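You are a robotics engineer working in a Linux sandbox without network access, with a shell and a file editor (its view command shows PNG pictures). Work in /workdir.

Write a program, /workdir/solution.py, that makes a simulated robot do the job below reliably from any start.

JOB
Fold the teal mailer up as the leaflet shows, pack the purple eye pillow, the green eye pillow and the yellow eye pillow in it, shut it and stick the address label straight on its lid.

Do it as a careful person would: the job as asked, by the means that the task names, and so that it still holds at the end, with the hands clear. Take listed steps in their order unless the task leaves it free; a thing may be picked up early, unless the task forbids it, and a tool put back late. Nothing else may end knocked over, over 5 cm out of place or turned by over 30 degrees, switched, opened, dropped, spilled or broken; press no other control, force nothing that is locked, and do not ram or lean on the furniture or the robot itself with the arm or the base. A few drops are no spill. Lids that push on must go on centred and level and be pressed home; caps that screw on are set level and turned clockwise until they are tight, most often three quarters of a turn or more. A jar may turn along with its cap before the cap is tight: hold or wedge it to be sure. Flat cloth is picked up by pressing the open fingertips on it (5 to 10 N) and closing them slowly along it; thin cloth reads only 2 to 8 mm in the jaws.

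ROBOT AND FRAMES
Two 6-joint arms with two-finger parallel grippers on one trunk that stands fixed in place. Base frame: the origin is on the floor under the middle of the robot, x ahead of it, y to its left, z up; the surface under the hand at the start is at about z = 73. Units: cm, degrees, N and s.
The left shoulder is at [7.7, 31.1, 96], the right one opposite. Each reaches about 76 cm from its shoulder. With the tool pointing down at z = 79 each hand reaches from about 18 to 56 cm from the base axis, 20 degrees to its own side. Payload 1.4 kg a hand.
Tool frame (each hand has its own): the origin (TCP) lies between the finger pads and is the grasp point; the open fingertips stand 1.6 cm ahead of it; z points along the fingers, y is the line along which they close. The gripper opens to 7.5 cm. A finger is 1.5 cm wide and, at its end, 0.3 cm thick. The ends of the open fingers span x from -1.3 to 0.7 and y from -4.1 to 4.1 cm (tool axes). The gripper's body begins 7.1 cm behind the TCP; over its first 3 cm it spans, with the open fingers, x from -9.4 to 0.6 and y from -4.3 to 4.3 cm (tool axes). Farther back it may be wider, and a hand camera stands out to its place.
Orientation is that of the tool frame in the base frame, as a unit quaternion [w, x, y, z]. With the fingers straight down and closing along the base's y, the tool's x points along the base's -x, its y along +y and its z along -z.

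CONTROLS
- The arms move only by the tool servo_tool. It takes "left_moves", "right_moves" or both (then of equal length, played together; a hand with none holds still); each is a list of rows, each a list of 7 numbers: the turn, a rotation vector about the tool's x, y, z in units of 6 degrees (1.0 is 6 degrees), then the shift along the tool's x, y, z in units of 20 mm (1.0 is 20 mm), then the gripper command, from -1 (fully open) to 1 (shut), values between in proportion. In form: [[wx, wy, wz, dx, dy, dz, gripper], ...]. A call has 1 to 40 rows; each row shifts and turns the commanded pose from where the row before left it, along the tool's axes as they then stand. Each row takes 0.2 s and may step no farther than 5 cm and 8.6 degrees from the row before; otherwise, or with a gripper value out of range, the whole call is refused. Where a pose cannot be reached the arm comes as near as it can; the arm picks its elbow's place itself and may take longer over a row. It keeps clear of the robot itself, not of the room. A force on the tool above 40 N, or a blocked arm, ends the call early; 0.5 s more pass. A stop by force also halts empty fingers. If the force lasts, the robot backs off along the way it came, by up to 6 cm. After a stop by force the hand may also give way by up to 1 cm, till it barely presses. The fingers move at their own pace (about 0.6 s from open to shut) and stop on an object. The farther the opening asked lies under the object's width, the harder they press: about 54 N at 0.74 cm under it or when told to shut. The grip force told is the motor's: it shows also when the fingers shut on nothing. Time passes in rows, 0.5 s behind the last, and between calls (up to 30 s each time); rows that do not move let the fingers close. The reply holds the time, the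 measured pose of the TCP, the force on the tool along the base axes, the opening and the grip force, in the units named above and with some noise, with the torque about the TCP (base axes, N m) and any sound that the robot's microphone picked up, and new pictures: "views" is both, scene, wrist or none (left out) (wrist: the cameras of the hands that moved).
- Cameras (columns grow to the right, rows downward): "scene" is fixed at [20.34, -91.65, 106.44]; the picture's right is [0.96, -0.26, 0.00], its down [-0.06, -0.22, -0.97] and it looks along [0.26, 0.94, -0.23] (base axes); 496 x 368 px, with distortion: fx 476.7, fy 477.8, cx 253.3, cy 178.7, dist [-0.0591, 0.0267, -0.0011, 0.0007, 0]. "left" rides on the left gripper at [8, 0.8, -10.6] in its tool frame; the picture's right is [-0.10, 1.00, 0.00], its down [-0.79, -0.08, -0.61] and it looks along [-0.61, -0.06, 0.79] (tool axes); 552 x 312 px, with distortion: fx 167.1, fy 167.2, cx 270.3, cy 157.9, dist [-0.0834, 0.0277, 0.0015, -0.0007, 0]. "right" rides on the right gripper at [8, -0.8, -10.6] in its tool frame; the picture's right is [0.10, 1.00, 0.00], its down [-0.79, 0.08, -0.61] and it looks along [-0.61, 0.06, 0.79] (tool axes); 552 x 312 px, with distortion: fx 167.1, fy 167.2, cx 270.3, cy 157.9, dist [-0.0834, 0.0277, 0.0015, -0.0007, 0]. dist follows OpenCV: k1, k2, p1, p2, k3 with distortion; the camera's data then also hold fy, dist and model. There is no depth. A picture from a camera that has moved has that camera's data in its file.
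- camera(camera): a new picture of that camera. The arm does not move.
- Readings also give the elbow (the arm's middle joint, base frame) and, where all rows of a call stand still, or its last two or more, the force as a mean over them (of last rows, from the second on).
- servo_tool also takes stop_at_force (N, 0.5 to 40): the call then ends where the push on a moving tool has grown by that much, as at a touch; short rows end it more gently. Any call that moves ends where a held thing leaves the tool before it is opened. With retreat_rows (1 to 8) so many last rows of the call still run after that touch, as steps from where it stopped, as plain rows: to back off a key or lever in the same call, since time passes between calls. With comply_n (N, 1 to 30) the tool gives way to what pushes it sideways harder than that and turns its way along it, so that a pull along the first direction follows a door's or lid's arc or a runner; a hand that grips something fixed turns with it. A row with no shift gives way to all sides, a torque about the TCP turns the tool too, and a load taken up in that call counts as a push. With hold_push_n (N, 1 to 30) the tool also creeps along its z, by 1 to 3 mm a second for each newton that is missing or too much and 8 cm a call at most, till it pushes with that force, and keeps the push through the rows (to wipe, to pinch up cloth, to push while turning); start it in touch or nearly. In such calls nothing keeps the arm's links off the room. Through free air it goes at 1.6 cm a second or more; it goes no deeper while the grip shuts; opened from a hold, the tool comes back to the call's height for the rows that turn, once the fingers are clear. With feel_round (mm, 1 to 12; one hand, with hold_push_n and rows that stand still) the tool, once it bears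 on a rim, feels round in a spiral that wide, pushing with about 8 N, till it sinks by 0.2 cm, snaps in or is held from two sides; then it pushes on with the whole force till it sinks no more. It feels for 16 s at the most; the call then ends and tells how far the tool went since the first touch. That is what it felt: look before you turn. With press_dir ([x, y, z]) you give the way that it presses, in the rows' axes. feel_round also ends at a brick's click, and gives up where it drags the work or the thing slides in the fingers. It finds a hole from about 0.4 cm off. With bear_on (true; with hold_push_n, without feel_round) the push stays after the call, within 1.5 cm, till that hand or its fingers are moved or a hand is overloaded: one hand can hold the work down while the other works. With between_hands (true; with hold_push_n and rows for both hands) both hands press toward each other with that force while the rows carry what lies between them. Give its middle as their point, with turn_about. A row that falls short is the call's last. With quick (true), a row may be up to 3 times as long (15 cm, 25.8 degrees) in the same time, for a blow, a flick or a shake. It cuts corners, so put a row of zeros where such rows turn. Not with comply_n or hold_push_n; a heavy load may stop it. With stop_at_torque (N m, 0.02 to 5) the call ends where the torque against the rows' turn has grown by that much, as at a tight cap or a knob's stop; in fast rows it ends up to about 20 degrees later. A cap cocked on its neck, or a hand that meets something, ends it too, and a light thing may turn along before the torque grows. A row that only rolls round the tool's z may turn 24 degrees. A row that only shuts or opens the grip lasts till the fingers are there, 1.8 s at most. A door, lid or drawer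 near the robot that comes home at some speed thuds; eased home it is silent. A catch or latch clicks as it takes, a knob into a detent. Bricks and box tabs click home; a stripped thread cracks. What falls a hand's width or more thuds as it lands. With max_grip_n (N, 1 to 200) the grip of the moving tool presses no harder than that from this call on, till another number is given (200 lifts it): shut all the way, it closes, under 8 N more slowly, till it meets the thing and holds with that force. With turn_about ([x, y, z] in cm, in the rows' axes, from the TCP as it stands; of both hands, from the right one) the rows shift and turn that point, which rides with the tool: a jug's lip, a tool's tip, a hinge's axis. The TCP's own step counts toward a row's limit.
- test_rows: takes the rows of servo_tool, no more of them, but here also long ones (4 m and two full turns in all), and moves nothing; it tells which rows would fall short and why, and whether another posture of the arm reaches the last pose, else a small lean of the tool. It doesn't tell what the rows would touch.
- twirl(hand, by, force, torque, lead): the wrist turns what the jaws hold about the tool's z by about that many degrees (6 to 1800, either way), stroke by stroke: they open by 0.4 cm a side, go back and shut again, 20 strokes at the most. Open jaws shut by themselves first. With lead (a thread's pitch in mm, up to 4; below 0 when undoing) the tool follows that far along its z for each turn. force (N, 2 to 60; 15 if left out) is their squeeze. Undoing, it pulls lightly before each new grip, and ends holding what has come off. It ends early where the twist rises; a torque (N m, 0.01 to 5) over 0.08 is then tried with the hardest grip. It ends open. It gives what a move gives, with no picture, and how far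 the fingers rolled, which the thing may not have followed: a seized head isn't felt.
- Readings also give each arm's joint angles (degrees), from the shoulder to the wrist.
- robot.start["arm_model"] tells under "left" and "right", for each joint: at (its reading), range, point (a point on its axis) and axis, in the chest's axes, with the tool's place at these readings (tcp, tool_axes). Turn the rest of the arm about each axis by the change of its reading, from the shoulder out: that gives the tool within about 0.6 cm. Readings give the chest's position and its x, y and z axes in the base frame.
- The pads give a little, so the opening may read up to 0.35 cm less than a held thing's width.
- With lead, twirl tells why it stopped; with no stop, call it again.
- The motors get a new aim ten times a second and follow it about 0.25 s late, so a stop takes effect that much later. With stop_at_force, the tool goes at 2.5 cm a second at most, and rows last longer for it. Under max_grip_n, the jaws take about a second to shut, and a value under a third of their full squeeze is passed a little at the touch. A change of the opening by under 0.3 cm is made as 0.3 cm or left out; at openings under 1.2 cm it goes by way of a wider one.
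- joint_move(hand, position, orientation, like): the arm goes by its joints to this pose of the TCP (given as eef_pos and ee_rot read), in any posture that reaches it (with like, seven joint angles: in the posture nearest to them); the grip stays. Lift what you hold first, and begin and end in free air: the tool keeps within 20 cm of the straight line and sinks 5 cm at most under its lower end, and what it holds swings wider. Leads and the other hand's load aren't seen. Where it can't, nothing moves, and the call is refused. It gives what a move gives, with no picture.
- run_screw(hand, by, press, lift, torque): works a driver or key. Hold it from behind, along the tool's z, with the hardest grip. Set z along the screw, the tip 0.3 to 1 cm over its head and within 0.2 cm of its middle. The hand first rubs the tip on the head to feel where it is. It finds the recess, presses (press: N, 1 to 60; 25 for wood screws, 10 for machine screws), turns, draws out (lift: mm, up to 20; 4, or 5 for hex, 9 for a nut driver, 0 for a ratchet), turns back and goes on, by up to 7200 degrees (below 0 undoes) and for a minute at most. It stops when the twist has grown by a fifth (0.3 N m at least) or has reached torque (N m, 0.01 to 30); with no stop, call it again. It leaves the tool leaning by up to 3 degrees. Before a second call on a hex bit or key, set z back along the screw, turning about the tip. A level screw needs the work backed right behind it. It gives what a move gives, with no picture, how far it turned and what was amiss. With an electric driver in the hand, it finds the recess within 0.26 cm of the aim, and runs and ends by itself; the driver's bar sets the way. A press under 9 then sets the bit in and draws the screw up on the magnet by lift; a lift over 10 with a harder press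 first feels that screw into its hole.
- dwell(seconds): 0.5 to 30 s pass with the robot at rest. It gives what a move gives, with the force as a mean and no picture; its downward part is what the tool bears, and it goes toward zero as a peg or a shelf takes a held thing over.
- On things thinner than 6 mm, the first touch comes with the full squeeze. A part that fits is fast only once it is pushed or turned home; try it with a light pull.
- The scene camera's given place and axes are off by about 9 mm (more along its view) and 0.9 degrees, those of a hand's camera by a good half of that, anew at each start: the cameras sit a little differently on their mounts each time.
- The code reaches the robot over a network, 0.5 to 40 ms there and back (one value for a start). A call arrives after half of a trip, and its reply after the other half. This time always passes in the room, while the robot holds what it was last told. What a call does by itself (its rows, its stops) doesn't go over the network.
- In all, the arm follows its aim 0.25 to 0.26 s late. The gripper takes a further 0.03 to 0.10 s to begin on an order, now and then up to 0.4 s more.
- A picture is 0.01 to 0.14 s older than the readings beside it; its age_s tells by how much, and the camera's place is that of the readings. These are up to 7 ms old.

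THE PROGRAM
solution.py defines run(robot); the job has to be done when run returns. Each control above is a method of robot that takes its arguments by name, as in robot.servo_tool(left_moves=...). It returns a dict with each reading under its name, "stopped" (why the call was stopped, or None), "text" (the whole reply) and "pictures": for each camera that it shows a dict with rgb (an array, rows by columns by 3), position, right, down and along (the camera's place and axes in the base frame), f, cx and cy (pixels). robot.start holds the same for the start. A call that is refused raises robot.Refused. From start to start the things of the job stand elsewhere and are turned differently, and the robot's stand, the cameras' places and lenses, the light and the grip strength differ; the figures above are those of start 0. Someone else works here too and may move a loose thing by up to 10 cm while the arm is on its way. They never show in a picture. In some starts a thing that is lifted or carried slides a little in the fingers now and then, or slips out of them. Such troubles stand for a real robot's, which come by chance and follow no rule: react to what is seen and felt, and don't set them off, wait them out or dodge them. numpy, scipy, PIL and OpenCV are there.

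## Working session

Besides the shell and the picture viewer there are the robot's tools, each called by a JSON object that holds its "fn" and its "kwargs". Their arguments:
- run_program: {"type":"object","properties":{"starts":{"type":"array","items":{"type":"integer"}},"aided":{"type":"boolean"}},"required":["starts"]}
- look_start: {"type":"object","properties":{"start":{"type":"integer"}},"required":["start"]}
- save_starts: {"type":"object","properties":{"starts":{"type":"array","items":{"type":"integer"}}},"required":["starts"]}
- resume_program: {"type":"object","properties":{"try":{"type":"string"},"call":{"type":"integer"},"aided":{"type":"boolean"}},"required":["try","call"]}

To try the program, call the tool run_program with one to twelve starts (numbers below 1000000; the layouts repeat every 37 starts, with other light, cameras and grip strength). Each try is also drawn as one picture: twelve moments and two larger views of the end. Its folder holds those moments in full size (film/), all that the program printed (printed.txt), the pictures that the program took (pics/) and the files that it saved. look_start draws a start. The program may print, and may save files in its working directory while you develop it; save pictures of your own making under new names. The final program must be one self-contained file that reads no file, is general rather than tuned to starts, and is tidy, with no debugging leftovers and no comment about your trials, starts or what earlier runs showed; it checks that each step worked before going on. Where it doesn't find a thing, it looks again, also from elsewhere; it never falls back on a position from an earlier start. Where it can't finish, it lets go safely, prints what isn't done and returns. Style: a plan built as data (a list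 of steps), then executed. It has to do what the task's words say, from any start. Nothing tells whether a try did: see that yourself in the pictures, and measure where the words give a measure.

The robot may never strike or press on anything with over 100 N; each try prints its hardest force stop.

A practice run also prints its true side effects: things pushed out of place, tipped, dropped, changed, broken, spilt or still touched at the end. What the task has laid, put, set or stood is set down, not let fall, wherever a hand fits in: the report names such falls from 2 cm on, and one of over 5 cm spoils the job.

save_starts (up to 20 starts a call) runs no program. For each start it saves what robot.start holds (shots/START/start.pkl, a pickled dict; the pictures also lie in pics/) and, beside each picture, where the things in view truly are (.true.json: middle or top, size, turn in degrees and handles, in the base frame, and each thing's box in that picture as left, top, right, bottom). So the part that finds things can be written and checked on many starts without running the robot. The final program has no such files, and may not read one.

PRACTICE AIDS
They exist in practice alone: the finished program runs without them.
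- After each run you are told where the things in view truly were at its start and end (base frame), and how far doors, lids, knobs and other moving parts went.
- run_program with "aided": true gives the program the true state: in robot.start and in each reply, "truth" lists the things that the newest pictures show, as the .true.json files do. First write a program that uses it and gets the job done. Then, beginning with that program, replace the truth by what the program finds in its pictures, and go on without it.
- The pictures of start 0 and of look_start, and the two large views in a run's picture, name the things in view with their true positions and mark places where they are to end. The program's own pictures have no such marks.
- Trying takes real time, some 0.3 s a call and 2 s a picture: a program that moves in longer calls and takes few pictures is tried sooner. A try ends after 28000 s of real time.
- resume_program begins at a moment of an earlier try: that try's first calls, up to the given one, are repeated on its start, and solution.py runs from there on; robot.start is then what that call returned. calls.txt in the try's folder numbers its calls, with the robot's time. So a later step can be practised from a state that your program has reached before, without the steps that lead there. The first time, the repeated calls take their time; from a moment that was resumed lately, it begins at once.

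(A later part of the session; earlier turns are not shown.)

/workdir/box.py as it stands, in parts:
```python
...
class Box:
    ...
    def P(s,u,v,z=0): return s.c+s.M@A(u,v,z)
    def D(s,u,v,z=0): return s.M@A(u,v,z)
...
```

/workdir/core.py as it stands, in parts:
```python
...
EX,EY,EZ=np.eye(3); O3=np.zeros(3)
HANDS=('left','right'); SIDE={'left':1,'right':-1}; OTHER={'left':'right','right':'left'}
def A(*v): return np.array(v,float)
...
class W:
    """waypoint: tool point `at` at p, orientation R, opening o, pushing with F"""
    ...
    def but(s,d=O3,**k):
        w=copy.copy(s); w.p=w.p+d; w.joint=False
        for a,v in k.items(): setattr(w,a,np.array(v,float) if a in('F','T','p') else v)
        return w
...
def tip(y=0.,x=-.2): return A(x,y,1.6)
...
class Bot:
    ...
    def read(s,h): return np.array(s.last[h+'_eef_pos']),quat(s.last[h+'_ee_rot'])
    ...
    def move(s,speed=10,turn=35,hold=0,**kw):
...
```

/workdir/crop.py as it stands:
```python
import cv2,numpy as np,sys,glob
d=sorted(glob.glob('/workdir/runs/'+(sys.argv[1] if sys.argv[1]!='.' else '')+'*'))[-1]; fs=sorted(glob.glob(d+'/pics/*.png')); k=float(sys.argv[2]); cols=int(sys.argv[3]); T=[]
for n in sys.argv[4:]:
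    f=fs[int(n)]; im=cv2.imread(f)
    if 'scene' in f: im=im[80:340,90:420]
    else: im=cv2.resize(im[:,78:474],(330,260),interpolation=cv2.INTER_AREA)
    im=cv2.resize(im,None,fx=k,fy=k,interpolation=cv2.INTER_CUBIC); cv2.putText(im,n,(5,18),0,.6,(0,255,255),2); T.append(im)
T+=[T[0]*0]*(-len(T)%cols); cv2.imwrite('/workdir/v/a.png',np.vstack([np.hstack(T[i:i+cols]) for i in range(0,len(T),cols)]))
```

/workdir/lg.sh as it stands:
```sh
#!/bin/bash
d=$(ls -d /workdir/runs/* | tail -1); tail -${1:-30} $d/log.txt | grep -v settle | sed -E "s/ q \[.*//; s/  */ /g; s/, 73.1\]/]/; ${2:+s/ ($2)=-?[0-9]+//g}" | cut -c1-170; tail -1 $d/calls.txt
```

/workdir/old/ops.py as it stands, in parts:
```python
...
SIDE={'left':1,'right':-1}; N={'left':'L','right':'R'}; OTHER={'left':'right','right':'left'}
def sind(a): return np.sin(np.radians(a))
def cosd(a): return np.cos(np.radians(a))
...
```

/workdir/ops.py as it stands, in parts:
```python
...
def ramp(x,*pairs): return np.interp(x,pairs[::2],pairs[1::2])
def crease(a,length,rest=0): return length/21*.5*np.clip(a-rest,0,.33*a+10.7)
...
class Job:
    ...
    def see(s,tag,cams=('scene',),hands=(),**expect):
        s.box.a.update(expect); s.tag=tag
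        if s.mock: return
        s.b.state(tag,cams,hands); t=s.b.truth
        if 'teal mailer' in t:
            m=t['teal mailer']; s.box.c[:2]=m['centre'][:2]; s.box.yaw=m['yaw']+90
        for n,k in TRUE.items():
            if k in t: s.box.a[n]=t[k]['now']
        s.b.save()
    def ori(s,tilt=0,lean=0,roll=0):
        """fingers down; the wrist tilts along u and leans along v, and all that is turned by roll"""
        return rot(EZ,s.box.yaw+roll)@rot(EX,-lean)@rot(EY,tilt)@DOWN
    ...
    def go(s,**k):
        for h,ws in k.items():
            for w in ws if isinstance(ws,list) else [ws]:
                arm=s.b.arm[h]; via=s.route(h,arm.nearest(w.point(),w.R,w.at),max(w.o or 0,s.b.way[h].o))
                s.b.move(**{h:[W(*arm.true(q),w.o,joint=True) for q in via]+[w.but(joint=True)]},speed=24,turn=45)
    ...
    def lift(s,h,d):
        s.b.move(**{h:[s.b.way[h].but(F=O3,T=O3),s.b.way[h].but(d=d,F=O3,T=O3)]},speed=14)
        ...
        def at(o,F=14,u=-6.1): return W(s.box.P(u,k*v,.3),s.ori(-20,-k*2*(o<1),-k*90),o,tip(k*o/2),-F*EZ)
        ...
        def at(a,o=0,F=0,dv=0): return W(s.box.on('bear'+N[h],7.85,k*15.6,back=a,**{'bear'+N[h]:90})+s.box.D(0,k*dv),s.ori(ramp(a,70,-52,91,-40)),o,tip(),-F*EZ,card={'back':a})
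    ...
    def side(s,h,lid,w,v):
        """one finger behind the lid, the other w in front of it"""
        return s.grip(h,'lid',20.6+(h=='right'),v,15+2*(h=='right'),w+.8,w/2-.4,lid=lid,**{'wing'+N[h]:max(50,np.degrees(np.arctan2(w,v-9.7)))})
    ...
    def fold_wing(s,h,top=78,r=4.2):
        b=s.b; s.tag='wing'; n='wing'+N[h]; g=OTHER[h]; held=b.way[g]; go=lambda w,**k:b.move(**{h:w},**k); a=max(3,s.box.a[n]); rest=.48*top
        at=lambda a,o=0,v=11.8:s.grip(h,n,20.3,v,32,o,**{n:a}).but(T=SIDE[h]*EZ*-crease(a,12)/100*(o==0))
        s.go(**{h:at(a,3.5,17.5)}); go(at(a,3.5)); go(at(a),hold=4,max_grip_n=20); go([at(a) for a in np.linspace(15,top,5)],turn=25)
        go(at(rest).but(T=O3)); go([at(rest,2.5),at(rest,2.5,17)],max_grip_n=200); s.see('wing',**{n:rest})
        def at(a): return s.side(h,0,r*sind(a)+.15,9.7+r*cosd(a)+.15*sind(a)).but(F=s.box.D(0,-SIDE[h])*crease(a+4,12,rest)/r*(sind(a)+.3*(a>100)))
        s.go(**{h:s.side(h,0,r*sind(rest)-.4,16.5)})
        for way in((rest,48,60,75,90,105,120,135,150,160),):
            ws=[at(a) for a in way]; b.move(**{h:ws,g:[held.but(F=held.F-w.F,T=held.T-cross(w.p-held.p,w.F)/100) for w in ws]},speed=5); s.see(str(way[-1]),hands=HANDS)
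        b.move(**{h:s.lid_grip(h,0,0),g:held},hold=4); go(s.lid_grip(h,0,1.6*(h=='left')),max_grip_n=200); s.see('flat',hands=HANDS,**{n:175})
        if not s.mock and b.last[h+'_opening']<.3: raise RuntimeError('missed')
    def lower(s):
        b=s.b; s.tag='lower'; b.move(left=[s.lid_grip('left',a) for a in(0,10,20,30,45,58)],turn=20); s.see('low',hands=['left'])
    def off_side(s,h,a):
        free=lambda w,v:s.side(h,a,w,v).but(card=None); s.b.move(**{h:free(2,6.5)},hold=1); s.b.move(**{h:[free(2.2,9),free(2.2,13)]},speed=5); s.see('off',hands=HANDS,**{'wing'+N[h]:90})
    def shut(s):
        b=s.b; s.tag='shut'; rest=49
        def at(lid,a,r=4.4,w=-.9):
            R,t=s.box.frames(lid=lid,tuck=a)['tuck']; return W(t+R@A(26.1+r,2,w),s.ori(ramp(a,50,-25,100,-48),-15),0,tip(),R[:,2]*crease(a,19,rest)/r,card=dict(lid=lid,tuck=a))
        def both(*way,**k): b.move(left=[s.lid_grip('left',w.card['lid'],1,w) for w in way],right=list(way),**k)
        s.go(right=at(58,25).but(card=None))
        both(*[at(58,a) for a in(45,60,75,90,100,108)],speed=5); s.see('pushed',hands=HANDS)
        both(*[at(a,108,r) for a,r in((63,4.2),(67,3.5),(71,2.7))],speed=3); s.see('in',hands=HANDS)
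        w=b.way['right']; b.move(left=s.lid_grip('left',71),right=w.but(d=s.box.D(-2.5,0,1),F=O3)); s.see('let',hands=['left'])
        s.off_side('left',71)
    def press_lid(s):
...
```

```bash
cd /workdir; ./lg.sh 70 'bw|[lr](fe|be|iw|ow|wt)'; python3 crop.py . 1.1 4 -9 -8 -7 -6 -5 -3 -2 -1
```

```text
resumed True
[start] t=526.3 n=1 [48.1, 0.3] -90.0 0 fw=89 llwg=3 rlwg=-5 tf=49
[wing] t=543.8 n=2 [48.1, 0.3] -90.0 0 fw=89 llwg=36 rlwg=-5
[160] t=551.1 n=3 [48.2, 0.2, 73.3] -91.0 1 fw=89 llwg=37 tf=49
 left err [-0.7 -0.27 0.42] [-1.1 2.1 -0.8] push [ 2.5 -4.4 -1.6] o 3.31 53.4
 right err [-0.45 0.44 -0.65] [0.7 1.3 1.2] push [-1.1 1.1 -7.8] o 0.85 56.2
[flat] t=553.8 n=4 [48.2, 0.2] -91.0 0 fw=89 llwg=28 tf=49
 left err [-0.45 0.26 -0.32] [0.1 2. 0. ] push [ 1.1 -0.9 -7.9] o 3.29 53.7
 right err [-0.39 0.17 -0.7 ] [0.7 1.4 0.6] push [-0.6 -0.7 -8. ] o 0.85 55.9
[wing] t=573.5 n=5 [48.5, 0.1, 73.2] -90.0 0 llwg=21 l=3 rlwg=37 tf=49
[160] t=580.4 n=6 [48.9, -0.2, 73.2] -88.0 1 llwg=20 l=3 rlwg=155 tf=49
 left err [-0.44 0.28 -0.6 ] [0.9 2.7 0.4] push [ 1. -3.5 -7.5] o 3.29 52.1
 right err [-0.62 0.45 -0.34] [0.6 1.8 1. ] push [1.4 2.7 0. ] o 2.39 0.6
[flat] t=582.9 n=7 [48.8, -0.2, 73.4] -88.0 1 llwg=22 rlwg=172 tf=40
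 left err [-0.26 0.49 -0.66] [1.2 2.5 0.8] push [ 0.7 -1.1 -7.4] o 3.29 52.8
 right err [-0.5 1.02 -0.15] [ 0.9 -0.3 1.7] push [-0.1 -3.5 0.9] o 0.71 55.7
[off] t=586.0 n=8 [49.2, -0.4, 73.3] -86.0 1 llwg=18 l=3 rlwg=95 tf=40
 left err [-0.28 0.49 -0.7 ] [1.2 2.6 0.8] push [ 0.8 -1.1 -7.3] o 3.29 52.4
 right err [-0.02 -0.01 -0.45] [0. 0.5 0.2] push [-0.1 -0.7 0.8] o 2.83 0.1
[low] t=590.5 n=9 [48.2, -1.0, 74.0] -92.0 5 llwg=15 l=41 rlwg=95 tf=40
 left err [0.89 0.53 2.63] [-2.8 0.4 0.2] push [ 4.2 -6.2 -11.2] o 3.73 55.7
 !! stopped in row 2 (left hand): the held thing left the tool; the commanded pose is now the measured one
[pushed] t=599.6 n=10 [50.9, -2.3] -71.0 0 fw=90 llwg=-15 l=56 rlwg=94 tf=88
 left err [-0.09 0.35 -0.9 ] [0.2 2.9 0.8] push [-6.1 -0.3 -3.2] o 0.3 56.3
 right err [ 0.25 -0.32 0.12] [-0.2 -0.4 -0.4] push [ 5.9 1.1 -2.8] o 0.0 39.6
 near limit left [49. 4. 83.] [0. 4.3] [ 24. 45. 140. -86. 58. -68.]
 near limit left [48. 4. 82.] [0. 6.1] [ 25. 45. 141. -86. 58. -72.]
 near limit left [48. 4. 82.] [0. 8.] [ 25. 46. 141. -86. 59. -76.]
[in] t=602.3 n=11 [52.4, -3.5] -54.0 0 fw=90 llwg=-18 l=68 rlwg=94 tf=112
 left err [-1.29 -0.43 -0.83] [ 5. 9.1 -3.6] push [-4.7 -4.8 -6.2] o 0.35 55.7
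 right err [ 1.17 -0.74 0.81] [-0.8 -2.5 -1.8] push [ 8.4 5.3 -3.4] o 0.0 39.9
 near limit left [48. 1. 82.] [0. 8.5] [ 40. 46. 139. -86. 92. -68.]
[let] t=603.9 n=12 [54.3, -4.7] -35.0 0 fw=89 llwg=-18 l=69 rlwg=94 tf=102
 left err [-0.76 -0.72 -0.76] [ 4. 9.7 -0.9] push [ 2.1 0.3 -4.9] o 0.35 55.7
 near limit left [49. -2. 81.] [0. 2.1] [ 52. 56. 124. -86. 123. -64.]
 near limit left [46. -0. 81.] [0. 4.4] [ 53. 53. 130. -86. 124. -63.]
 near limit left [43. 2. 81.] [0. 7.5] [ 56. 48. 139. -86. 127. -60.]
[off] t=607.4 n=13 [53.3, -4.9] -30.0 0 fw=89 llwg=-12 l=69 rlwg=94 tf=102
 left err [-0.35 0.09 -0.52] [2.2 8.6 3.1] push [-0.1 0.2 1.4] o 3.13 0.1
 right err [ 0.03 -0.38 -0.08] [-0.8 -0.1 0.2] push [-0.5 0.1 0.6] o 0.0 39.9
[down] t=613.0 n=14 [53.3, -4.8] -30.0 0 fw=89 llwg=-20 l=80 rlwg=94 tf=98
 right err [-0.27 -0.49 1.58] [-0.6 -0. -0. ] push [ 1.8 1. -6.6] o 0.0 39.5
[pressed] t=615.0 n=15 [53.3, -4.8] -30.0 0 fw=89 llwg=-21 l=81 rlwg=94 tf=97
 right err [-0.46 -0.41 1.14] [-0.4 0.5 0. ] push [ 1.5 0.7 -20.4] o 0.0 39.5
[shut] t=622.7 n=17 [53.3, -4.8] -30.0 0 fw=89 llwg=-20 l=80 rlwg=95 tf=98
460 622.8 s camera
```

View /workdir/v/a.png

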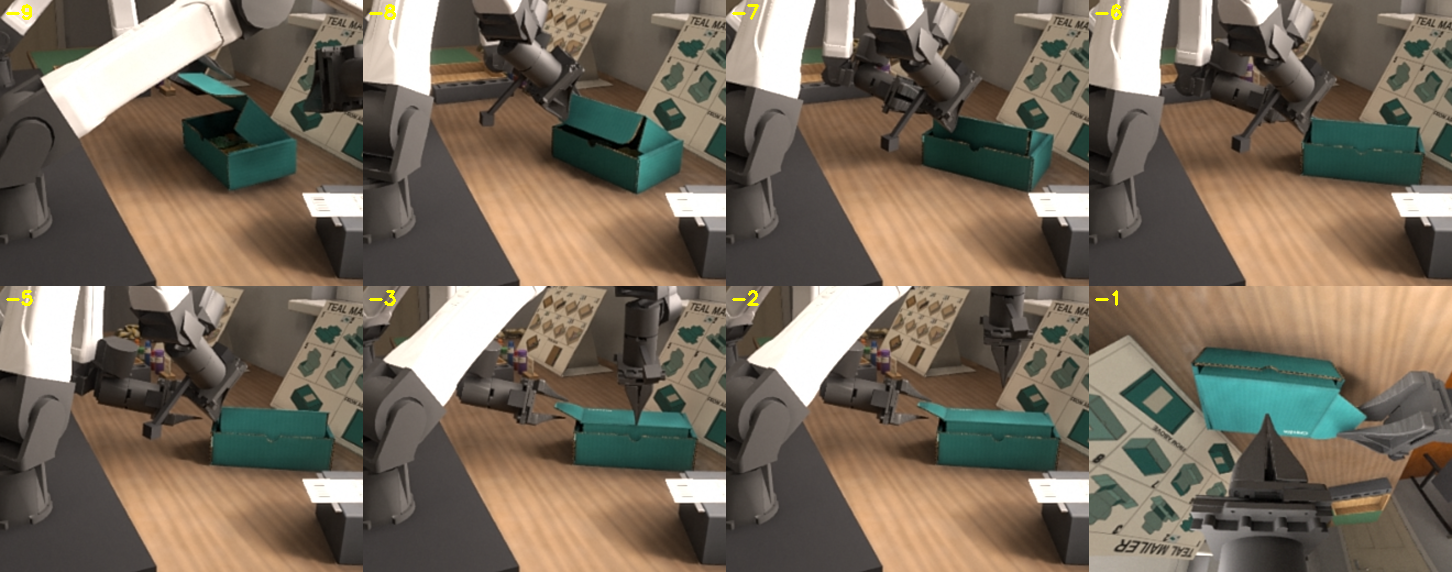

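```bash
cd /workdir; python3 - <<'E'
s=open('ops.py').read()
s=s.replace("        def at(a): return s.side(h,0,r*sind(a)+.15,9.7+r*cosd(a)+.15*sind(a)).but(F=s.box.D(0,-SIDE[h])*crease(a+4,12,rest)/r*(sind(a)+.3*(a>100)))\n        s.go(**{h:s.side(h,0,r*sind(rest)-.4,16.5)})",
"        def at(a): r=ramp(a,40,2.7,90,3.7,120,4); return s.side(h,0,r*sind(a)+.15,9.7+r*cosd(a)+.15*sind(a)).but(F=s.box.D(0,-SIDE[h])*crease(a+4,12,rest)/r*sind(a))\n        s.go(**{h:s.side(h,0,1.7,16.5)})")
s=s.replace("b.last[h+'_opening']<.3: raise","not .4<b.last[h+'_opening']<1.1: raise")
s=s.replace("        if 'teal mailer' in t:\n","        if 'teal mailer' in t and not getattr(s,'frozen',0):\n")
s=s.replace("R@A(26.1+r,2,w),s.ori(ramp(a,50,-25,100,-48),-15)","R@A(26.1+r,6.8,w),s.ori(ramp(a,50,-25,100,-48),-22)")
s=s.replace("        s.off_side('left',71)","        s.lift('right',s.box.D(-1,-2,9)); w=W(s.box.P(6,-1,6.9),s.ori(0,-20),0,tip()); s.go(right=w.but(d=8*EZ)); b.move(right=[w.but(d=2*EZ),w,w.but(F=-20*EZ)]); s.see('pinned',hands=HANDS)\n        s.off_side('left',71); s.lift('right',8*EZ); s.frozen=0; s.see('free')")
s=s.replace("        b=s.b; s.tag='lower';","        b=s.b; s.tag='lower'; s.frozen=1;")
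s=s.replace("s.b.move(**{h:free(2,6.5)},hold=1); s.b.move(**{h:[free(2.2,9),free(2.2,13)]},speed=5)","w=2 if a<60 else .9; s.b.move(**{h:free(w,6.6)},hold=1); s.b.move(**{h:[free(w,9),free(w,14)]},speed=5)")
open('ops.py','w').write(s)
E
python3 mock.py 30 072 405; grep " 543.8" runs/074*/calls.txt
```

```text
   near limit right [54. -1. 88.] [ 0.  11.5] [25. 66. 24. 69. 74. 27.]
   near limit right [54. -1. 82.] [0.  8.1] [25. 73. 24. 66. 74. 25.]
   near limit right [54. -1. 80.] [0.  7.2] [25. 75. 24. 64. 74. 25.]
   near limit right [54. -1. 80.] [0.  7.2] [25. 75. 24. 64. 74. 25.]
   near limit right [54. -1. 80.] [0.  7.2] [25. 75. 24. 64. 74. 25.]
   near limit right [54. -1. 88.] [ 0.  11.5] [25. 66. 24. 69. 74. 27.]
dry run: 40 calls 90 s
412 543.8 s servo_tool
413 543.8 s camera
```

```bash
cd /workdir; sed -i "s/s.box.P(6,-1,6.9),s.ori(0,-20)/s.box.P(6,-1,6.9),s.ori(-15,-20)/" ops.py; python3 mock.py 30 072 405
```

```text
dry run: 40 calls 89 s
```

{"fn": "resume_program", "kwargs": {"try": "072_start30", "call": 405, "aided": true}}

```text
start 30: the program ran to its end; ended at 624 s after 60 calls; force stops 0; side effects: order box lid is still touched; order box left dust is still touched; picture: runs/075_start30/film.png
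truly, at the start (base frame, cm): teal mailer middle [36.7, -0.6, 73.1], turned -88.0 degrees; eye pillow middle [27.8, 32.5, 73.9], turned 168.0 degrees; teal mailer inside top [37.1, -0.6, 73.3], turned -88.0 degrees; eye pillow middle [40.8, 34.3, 73.9], turned -74.0 degrees; eye pillow middle [60.6, 27.5, 73.9], turned 162.0 degrees; address label middle [46.6, -32.0, 80.5], turned -115.0 degrees; foam insert middle [36.7, 53.5, 75.3], turned -89.0 degrees; teal mailer front wall middle [26.8, -1.0, 73.1], turned to 0.0 degrees (shut 90.0, open 0.0); teal mailer right front ear middle [27.5, -14.5, 73.1], turned to -0.0 degrees (shut 90.0, open 0.0); gift tray middle [36.7, 72.0, 75.1], turned -90.0 degrees; teal mailer right outer wall middle [37.3, -14.7, 73.1], turned to 0.0 degrees (shut 90.0, open 0.0); teal mailer left front ear middle [26.3, 12.4, 73.1], turned to -0.0 degrees (shut 90.0, open 0.0); teal mailer right wall top middle [37.4, -18.3, 73.1], turned to 0.0 degrees (shut 90.0, open 0.0); teal mailer left outer wall middle [36.1, 13.5, 73.1], turned to 0.0 degrees (shut 90.0, open 0.0); teal mailer back wall middle [46.6, -0.2, 73.1], turned to -0.0 degrees (shut 90.0, open 0.0); teal mailer right inner wall middle [37.6, -21.8, 73.1], turned to 0.0 degrees (shut 90.0, open 0.0)
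truly, at the end (base frame, cm): teal mailer middle [50.3, 7.6, 73.1], turned -80.0 degrees; eye pillow middle [51.4, 1.1, 74.2], turned 101.0 degrees; eye pillow middle [49.2, 14.4, 74.2], turned -82.0 degrees; eye pillow middle [49.9, 7.6, 74.2], turned 109.0 degrees; address label middle [46.6, -32.0, 80.5], turned -115.0 degrees; teal mailer left lid wing middle [48.9, 15.1, 80.6], turned to 148.5 degrees (shut 90.0, open 0.0); teal mailer left wall top middle [48.6, 18.0, 79.7], turned to 90.0 degrees (shut 90.0, open 0.0); teal mailer left outer wall middle [48.5, 18.3, 76.4], turned to 89.6 degrees (shut 90.0, open 0.0); teal mailer tuck flap middle [42.3, 6.3, 82.1], turned to 55.1 degrees (shut 90.0, open 0.0); teal mailer lid middle [50.7, 7.7, 81.7], turned to 70.2 degrees (shut 90.0, open 0.0); teal mailer front wall middle [43.7, 6.5, 76.4], turned to 89.4 degrees (shut 90.0, open 0.0); teal mailer back wall middle [56.8, 8.7, 76.4], turned to 91.2 degrees (shut 90.0, open 0.0); teal mailer right lid wing middle [51.4, -1.8, 79.5], turned to 94.6 degrees (shut 90.0, open 0.0); teal mailer right wall top middle [52.1, -2.7, 79.7], turned to 83.6 degrees (shut 90.0, open 0.0); teal mailer right front ear middle [48.4, -3.3, 76.3], turned to 89.6 degrees (shut 90.0, open 0.0); teal mailer right inner wall middle [52.0, -2.4, 76.5], turned to 95.7 degrees (shut 90.0, open 0.0)
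truly, parts that move: teal mailer front wall turns from 90 (shut) to 0 (open) degrees: 0 at the start, 0 to 89.5 on the way, 89.4 at the end; teal mailer right front ear turns from 90 (shut) to 0 (open) degrees: -0 at the start, -0 to 89.6 on the way, 89.6 at the end; teal mailer right outer wall turns from 90 (shut) to 0 (open) degrees: 0 at the start, 0 to 90 on the way, 89.6 at the end; teal mailer left front ear turns from 90 (shut) to 0 (open) degrees: -0 at the start, -0 to -0 on the way, -0 at the end; teal mailer right wall top turns from 90 (shut) to 0 (open) degrees: 0 at the start, 0 to 85.3 on the way, 83.6 at the end; teal mailer left outer wall turns from 90 (shut) to 0 (open) degrees: 0 at the start, 0 to 89.6 on the way, 89.6 at the end; teal mailer back wall turns from 90 (shut) to 0 (open) degrees: -0 at the start, -0 to 91.2 on the way, 91.2 at the end; teal mailer right inner wall turns from 90 (shut) to 0 (open) degrees: 0 at the start, 0 to 95.7 on the way, 95.7 at the end
```

```bash
cd /workdir; ./lg.sh 70 'bw|[lr](fe|be|iw|ow|wt)'; python3 crop.py . 1.1 4 -10 -9 -8 -6 -5 -3 -2 -1
```

```text
resumed True
[start] t=526.3 n=1 [48.1, 0.3] -90.0 0 fw=89 llwg=3 rlwg=-5 tf=49
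[wing] t=543.8 n=2 [48.1, 0.3] -90.0 0 fw=89 llwg=36 rlwg=-5
[160] t=550.8 n=3 [48.0, 0.3, 73.2] -89.0 0 fw=89 llwg=151 l=-3 tf=49
 left err [-0.23 -0.04 -0.04] [-0.3 0.9 -0.4] push [ 1.3 -2.8 -0.7] o 2.35 0.1
 right err [-0.46 0.45 -0.65] [0.6 1.6 1.6] push [-0.6 0.2 -8.1] o 0.85 56.5
[flat] t=553.2 n=4 [47.9, 0.3] -89.0 0 fw=89 llwg=172 tf=49
 left err [-0.14 -0.01 -0.6 ] [ 0.1 0.2 -0.3] push [-0.4 1.4 -6.5] o 0.57 56.6
 right err [-0.39 0.28 -0.67] [0.4 1.5 1.3] push [-0.5 -0.9 -8.1] o 0.85 55.9
[wing] t=573.0 n=5 [48.2, 0.2] -87.0 0 llwg=172 rlwg=37 tf=49
[160] t=579.7 n=6 [48.3, 0.2, 73.2] -86.0 0 llwg=172 rlwg=157 tf=49
 left err [-0.23 -0.13 -0.58] [ 0.3 0.1 -0.5] push [-0.2 0.2 -6.5] o 0.55 55.7
 right err [-0.39 0.13 -0.71] [0.1 1.8 0.2] push [0.9 1.8 0.5] o 2.3 0.0
[flat] t=582.2 n=7 [48.2, 0.2, 73.2] -87.0 0 llwg=172 rlwg=172 tf=49
 left err [-0.13 0.09 -0.56] [ 0.3 0.3 -0. ] push [-0.3 1. -6.7] o 0.55 55.6
 right err [-0.46 0.3 -0.74] [0.1 0.8 0.6] push [ 0.3 -1.6 1.3] o 0.67 55.8
[off] t=585.2 n=8 [48.2, 0.2] -86.0 0 llwg=172 rlwg=95 tf=49
 left err [-0.12 0.08 -0.56] [ 0.3 0.3 -0.1] push [-0.3 1. -6.7] o 0.55 55.7
 right err [-0.05 -0.07 -0.38] [0.2 0.5 0.2] push [ 0.2 -0.4 0.5] o 2.76 0.1
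[low] t=589.6 n=9 [48.6, 0.3, 73.4] -83.0 1 fw=90 llwg=172 l=57 rlwg=95 tf=49
 left err [-0.03 0.11 -0.62] [0.4 1. 0.2] push [-1.3 0.6 -4.8] o 0.55 55.9
[pushed] t=596.5 n=10 [48.4, 0.4, 73.3] -84.0 1 fw=90 llwg=172 l=59 rlwg=95 tf=100
 left err [-0.28 0.04 -0.77] [0.5 1.1 0. ] push [-5.4 -0. -4.2] o 0.57 55.7
 right err [ 0.19 -0.21 -0.15] [ 0.2 0.1 -0.4] push [ 5. 0.9 -1.5] o 0.0 43.0
 near limit left [47. 7. 82.] [0. 2.3] [ 13. 49. 139. -86. 32. -78.]
 near limit left [47. 7. 82.] [0. 3.9] [ 13. 50. 139. -86. 32. -83.]
[in] t=597.9 n=11 [48.3, 0.4, 73.3] -84.0 1 fw=90 llwg=172 l=63 rlwg=95 tf=101
 left err [-0.3 -0.16 0.13] [ 1.3 6.3 -1.5] push [-6.8 -1.2 -7. ] o 0.6 56.1
 right err [0.36 0.19 0.61] [ 1.4 -0.4 -0.3] push [ 8.3 1.5 -1.9] o 0.0 43.8
 near limit left [47. 7. 82.] [0. 3.8] [ 13. 50. 139. -86. 32. -83.]
[let] t=598.9 n=12 [48.1, 0.3, 73.4] -85.0 2 fw=85 llwg=172 l=65 rlwg=95 tf=95
 left err [-0.07 -0.07 0.34] [ 1.7 4. -1.6] push [ 0.7 -0.9 -6.9] o 0.6 55.6
 !! stopped in row 9 (right hand): the arm was blocked; the commanded pose is now the measured one
[pinned] t=606.2 n=13 [48.3, 0.5, 73.3] -84.0 1 llwg=172 l=65 rlwg=95 tf=55
 left err [0. 0. 0.] [0. 0. 0.] push [0. 0. 0.] o 0.57 56.3
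 right err [0. 0. 0.] [0. 0. 0.] push [0. 0. 0.] o 0.0 43.2
 near limit left [47. 7. 82.] [0. 3.4] [ 13. 49. 138. -86. 32. -82.]
 near limit left [47. 9. 82.] [0. 3.] [ 9. 49. 140. -86. 28. -83.]
[off] t=609.3 n=14 [47.4, 7.2, 73.2] -84.0 0 llwg=155 l=65 rlwg=95 tf=55
 left err [-0.35 -0.18 -0.27] [ 1.6 0. -1.2] push [-0.8 1.6 0.3] o 1.7 1.7
 right err [-0.29 -0.11 -0.13] [-0.4 0.7 0. ] push [ 0.5 0.3 -0.1] o 0.0 42.7
[free] t=610.9 n=15 [47.4, 7.2] -85.0 0 fw=89 llwg=155 l=65 rlwg=95 tf=55
 near limit right [42. 7. 87.] [0. 2.5] [46. 65. 24. 80. 98. 37.]
[down] t=614.6 n=16 [47.8, 7.4] -84.0 0 fw=89 llwg=171 l=76 rlwg=95 tf=55
 right err [-1.06 -0.16 1.99] [-0.7 1. 0.2] push [ 2.3 1.3 -5.9] o 0.0 43.0
[pressed] t=616.5 n=17 [49.8, 7.6] -81.0 0 fw=89 llwg=169 l=78 rlwg=95 tf=60
 right err [-3.16 -1.58 -3.48] [-5.2 6.5 0.5] push [ 1.9 -0.2 -6.2] o 0.0 43.0
 near limit right [42. 7. 88.] [0. 3.3] [46. 64. 24. 81. 98. 37.]
[shut] t=624.0 n=19 [50.3, 7.6] -80.0 0 fw=89 llwg=148 l=70 rlwg=95 tf=55
465 624.0 s camera
```

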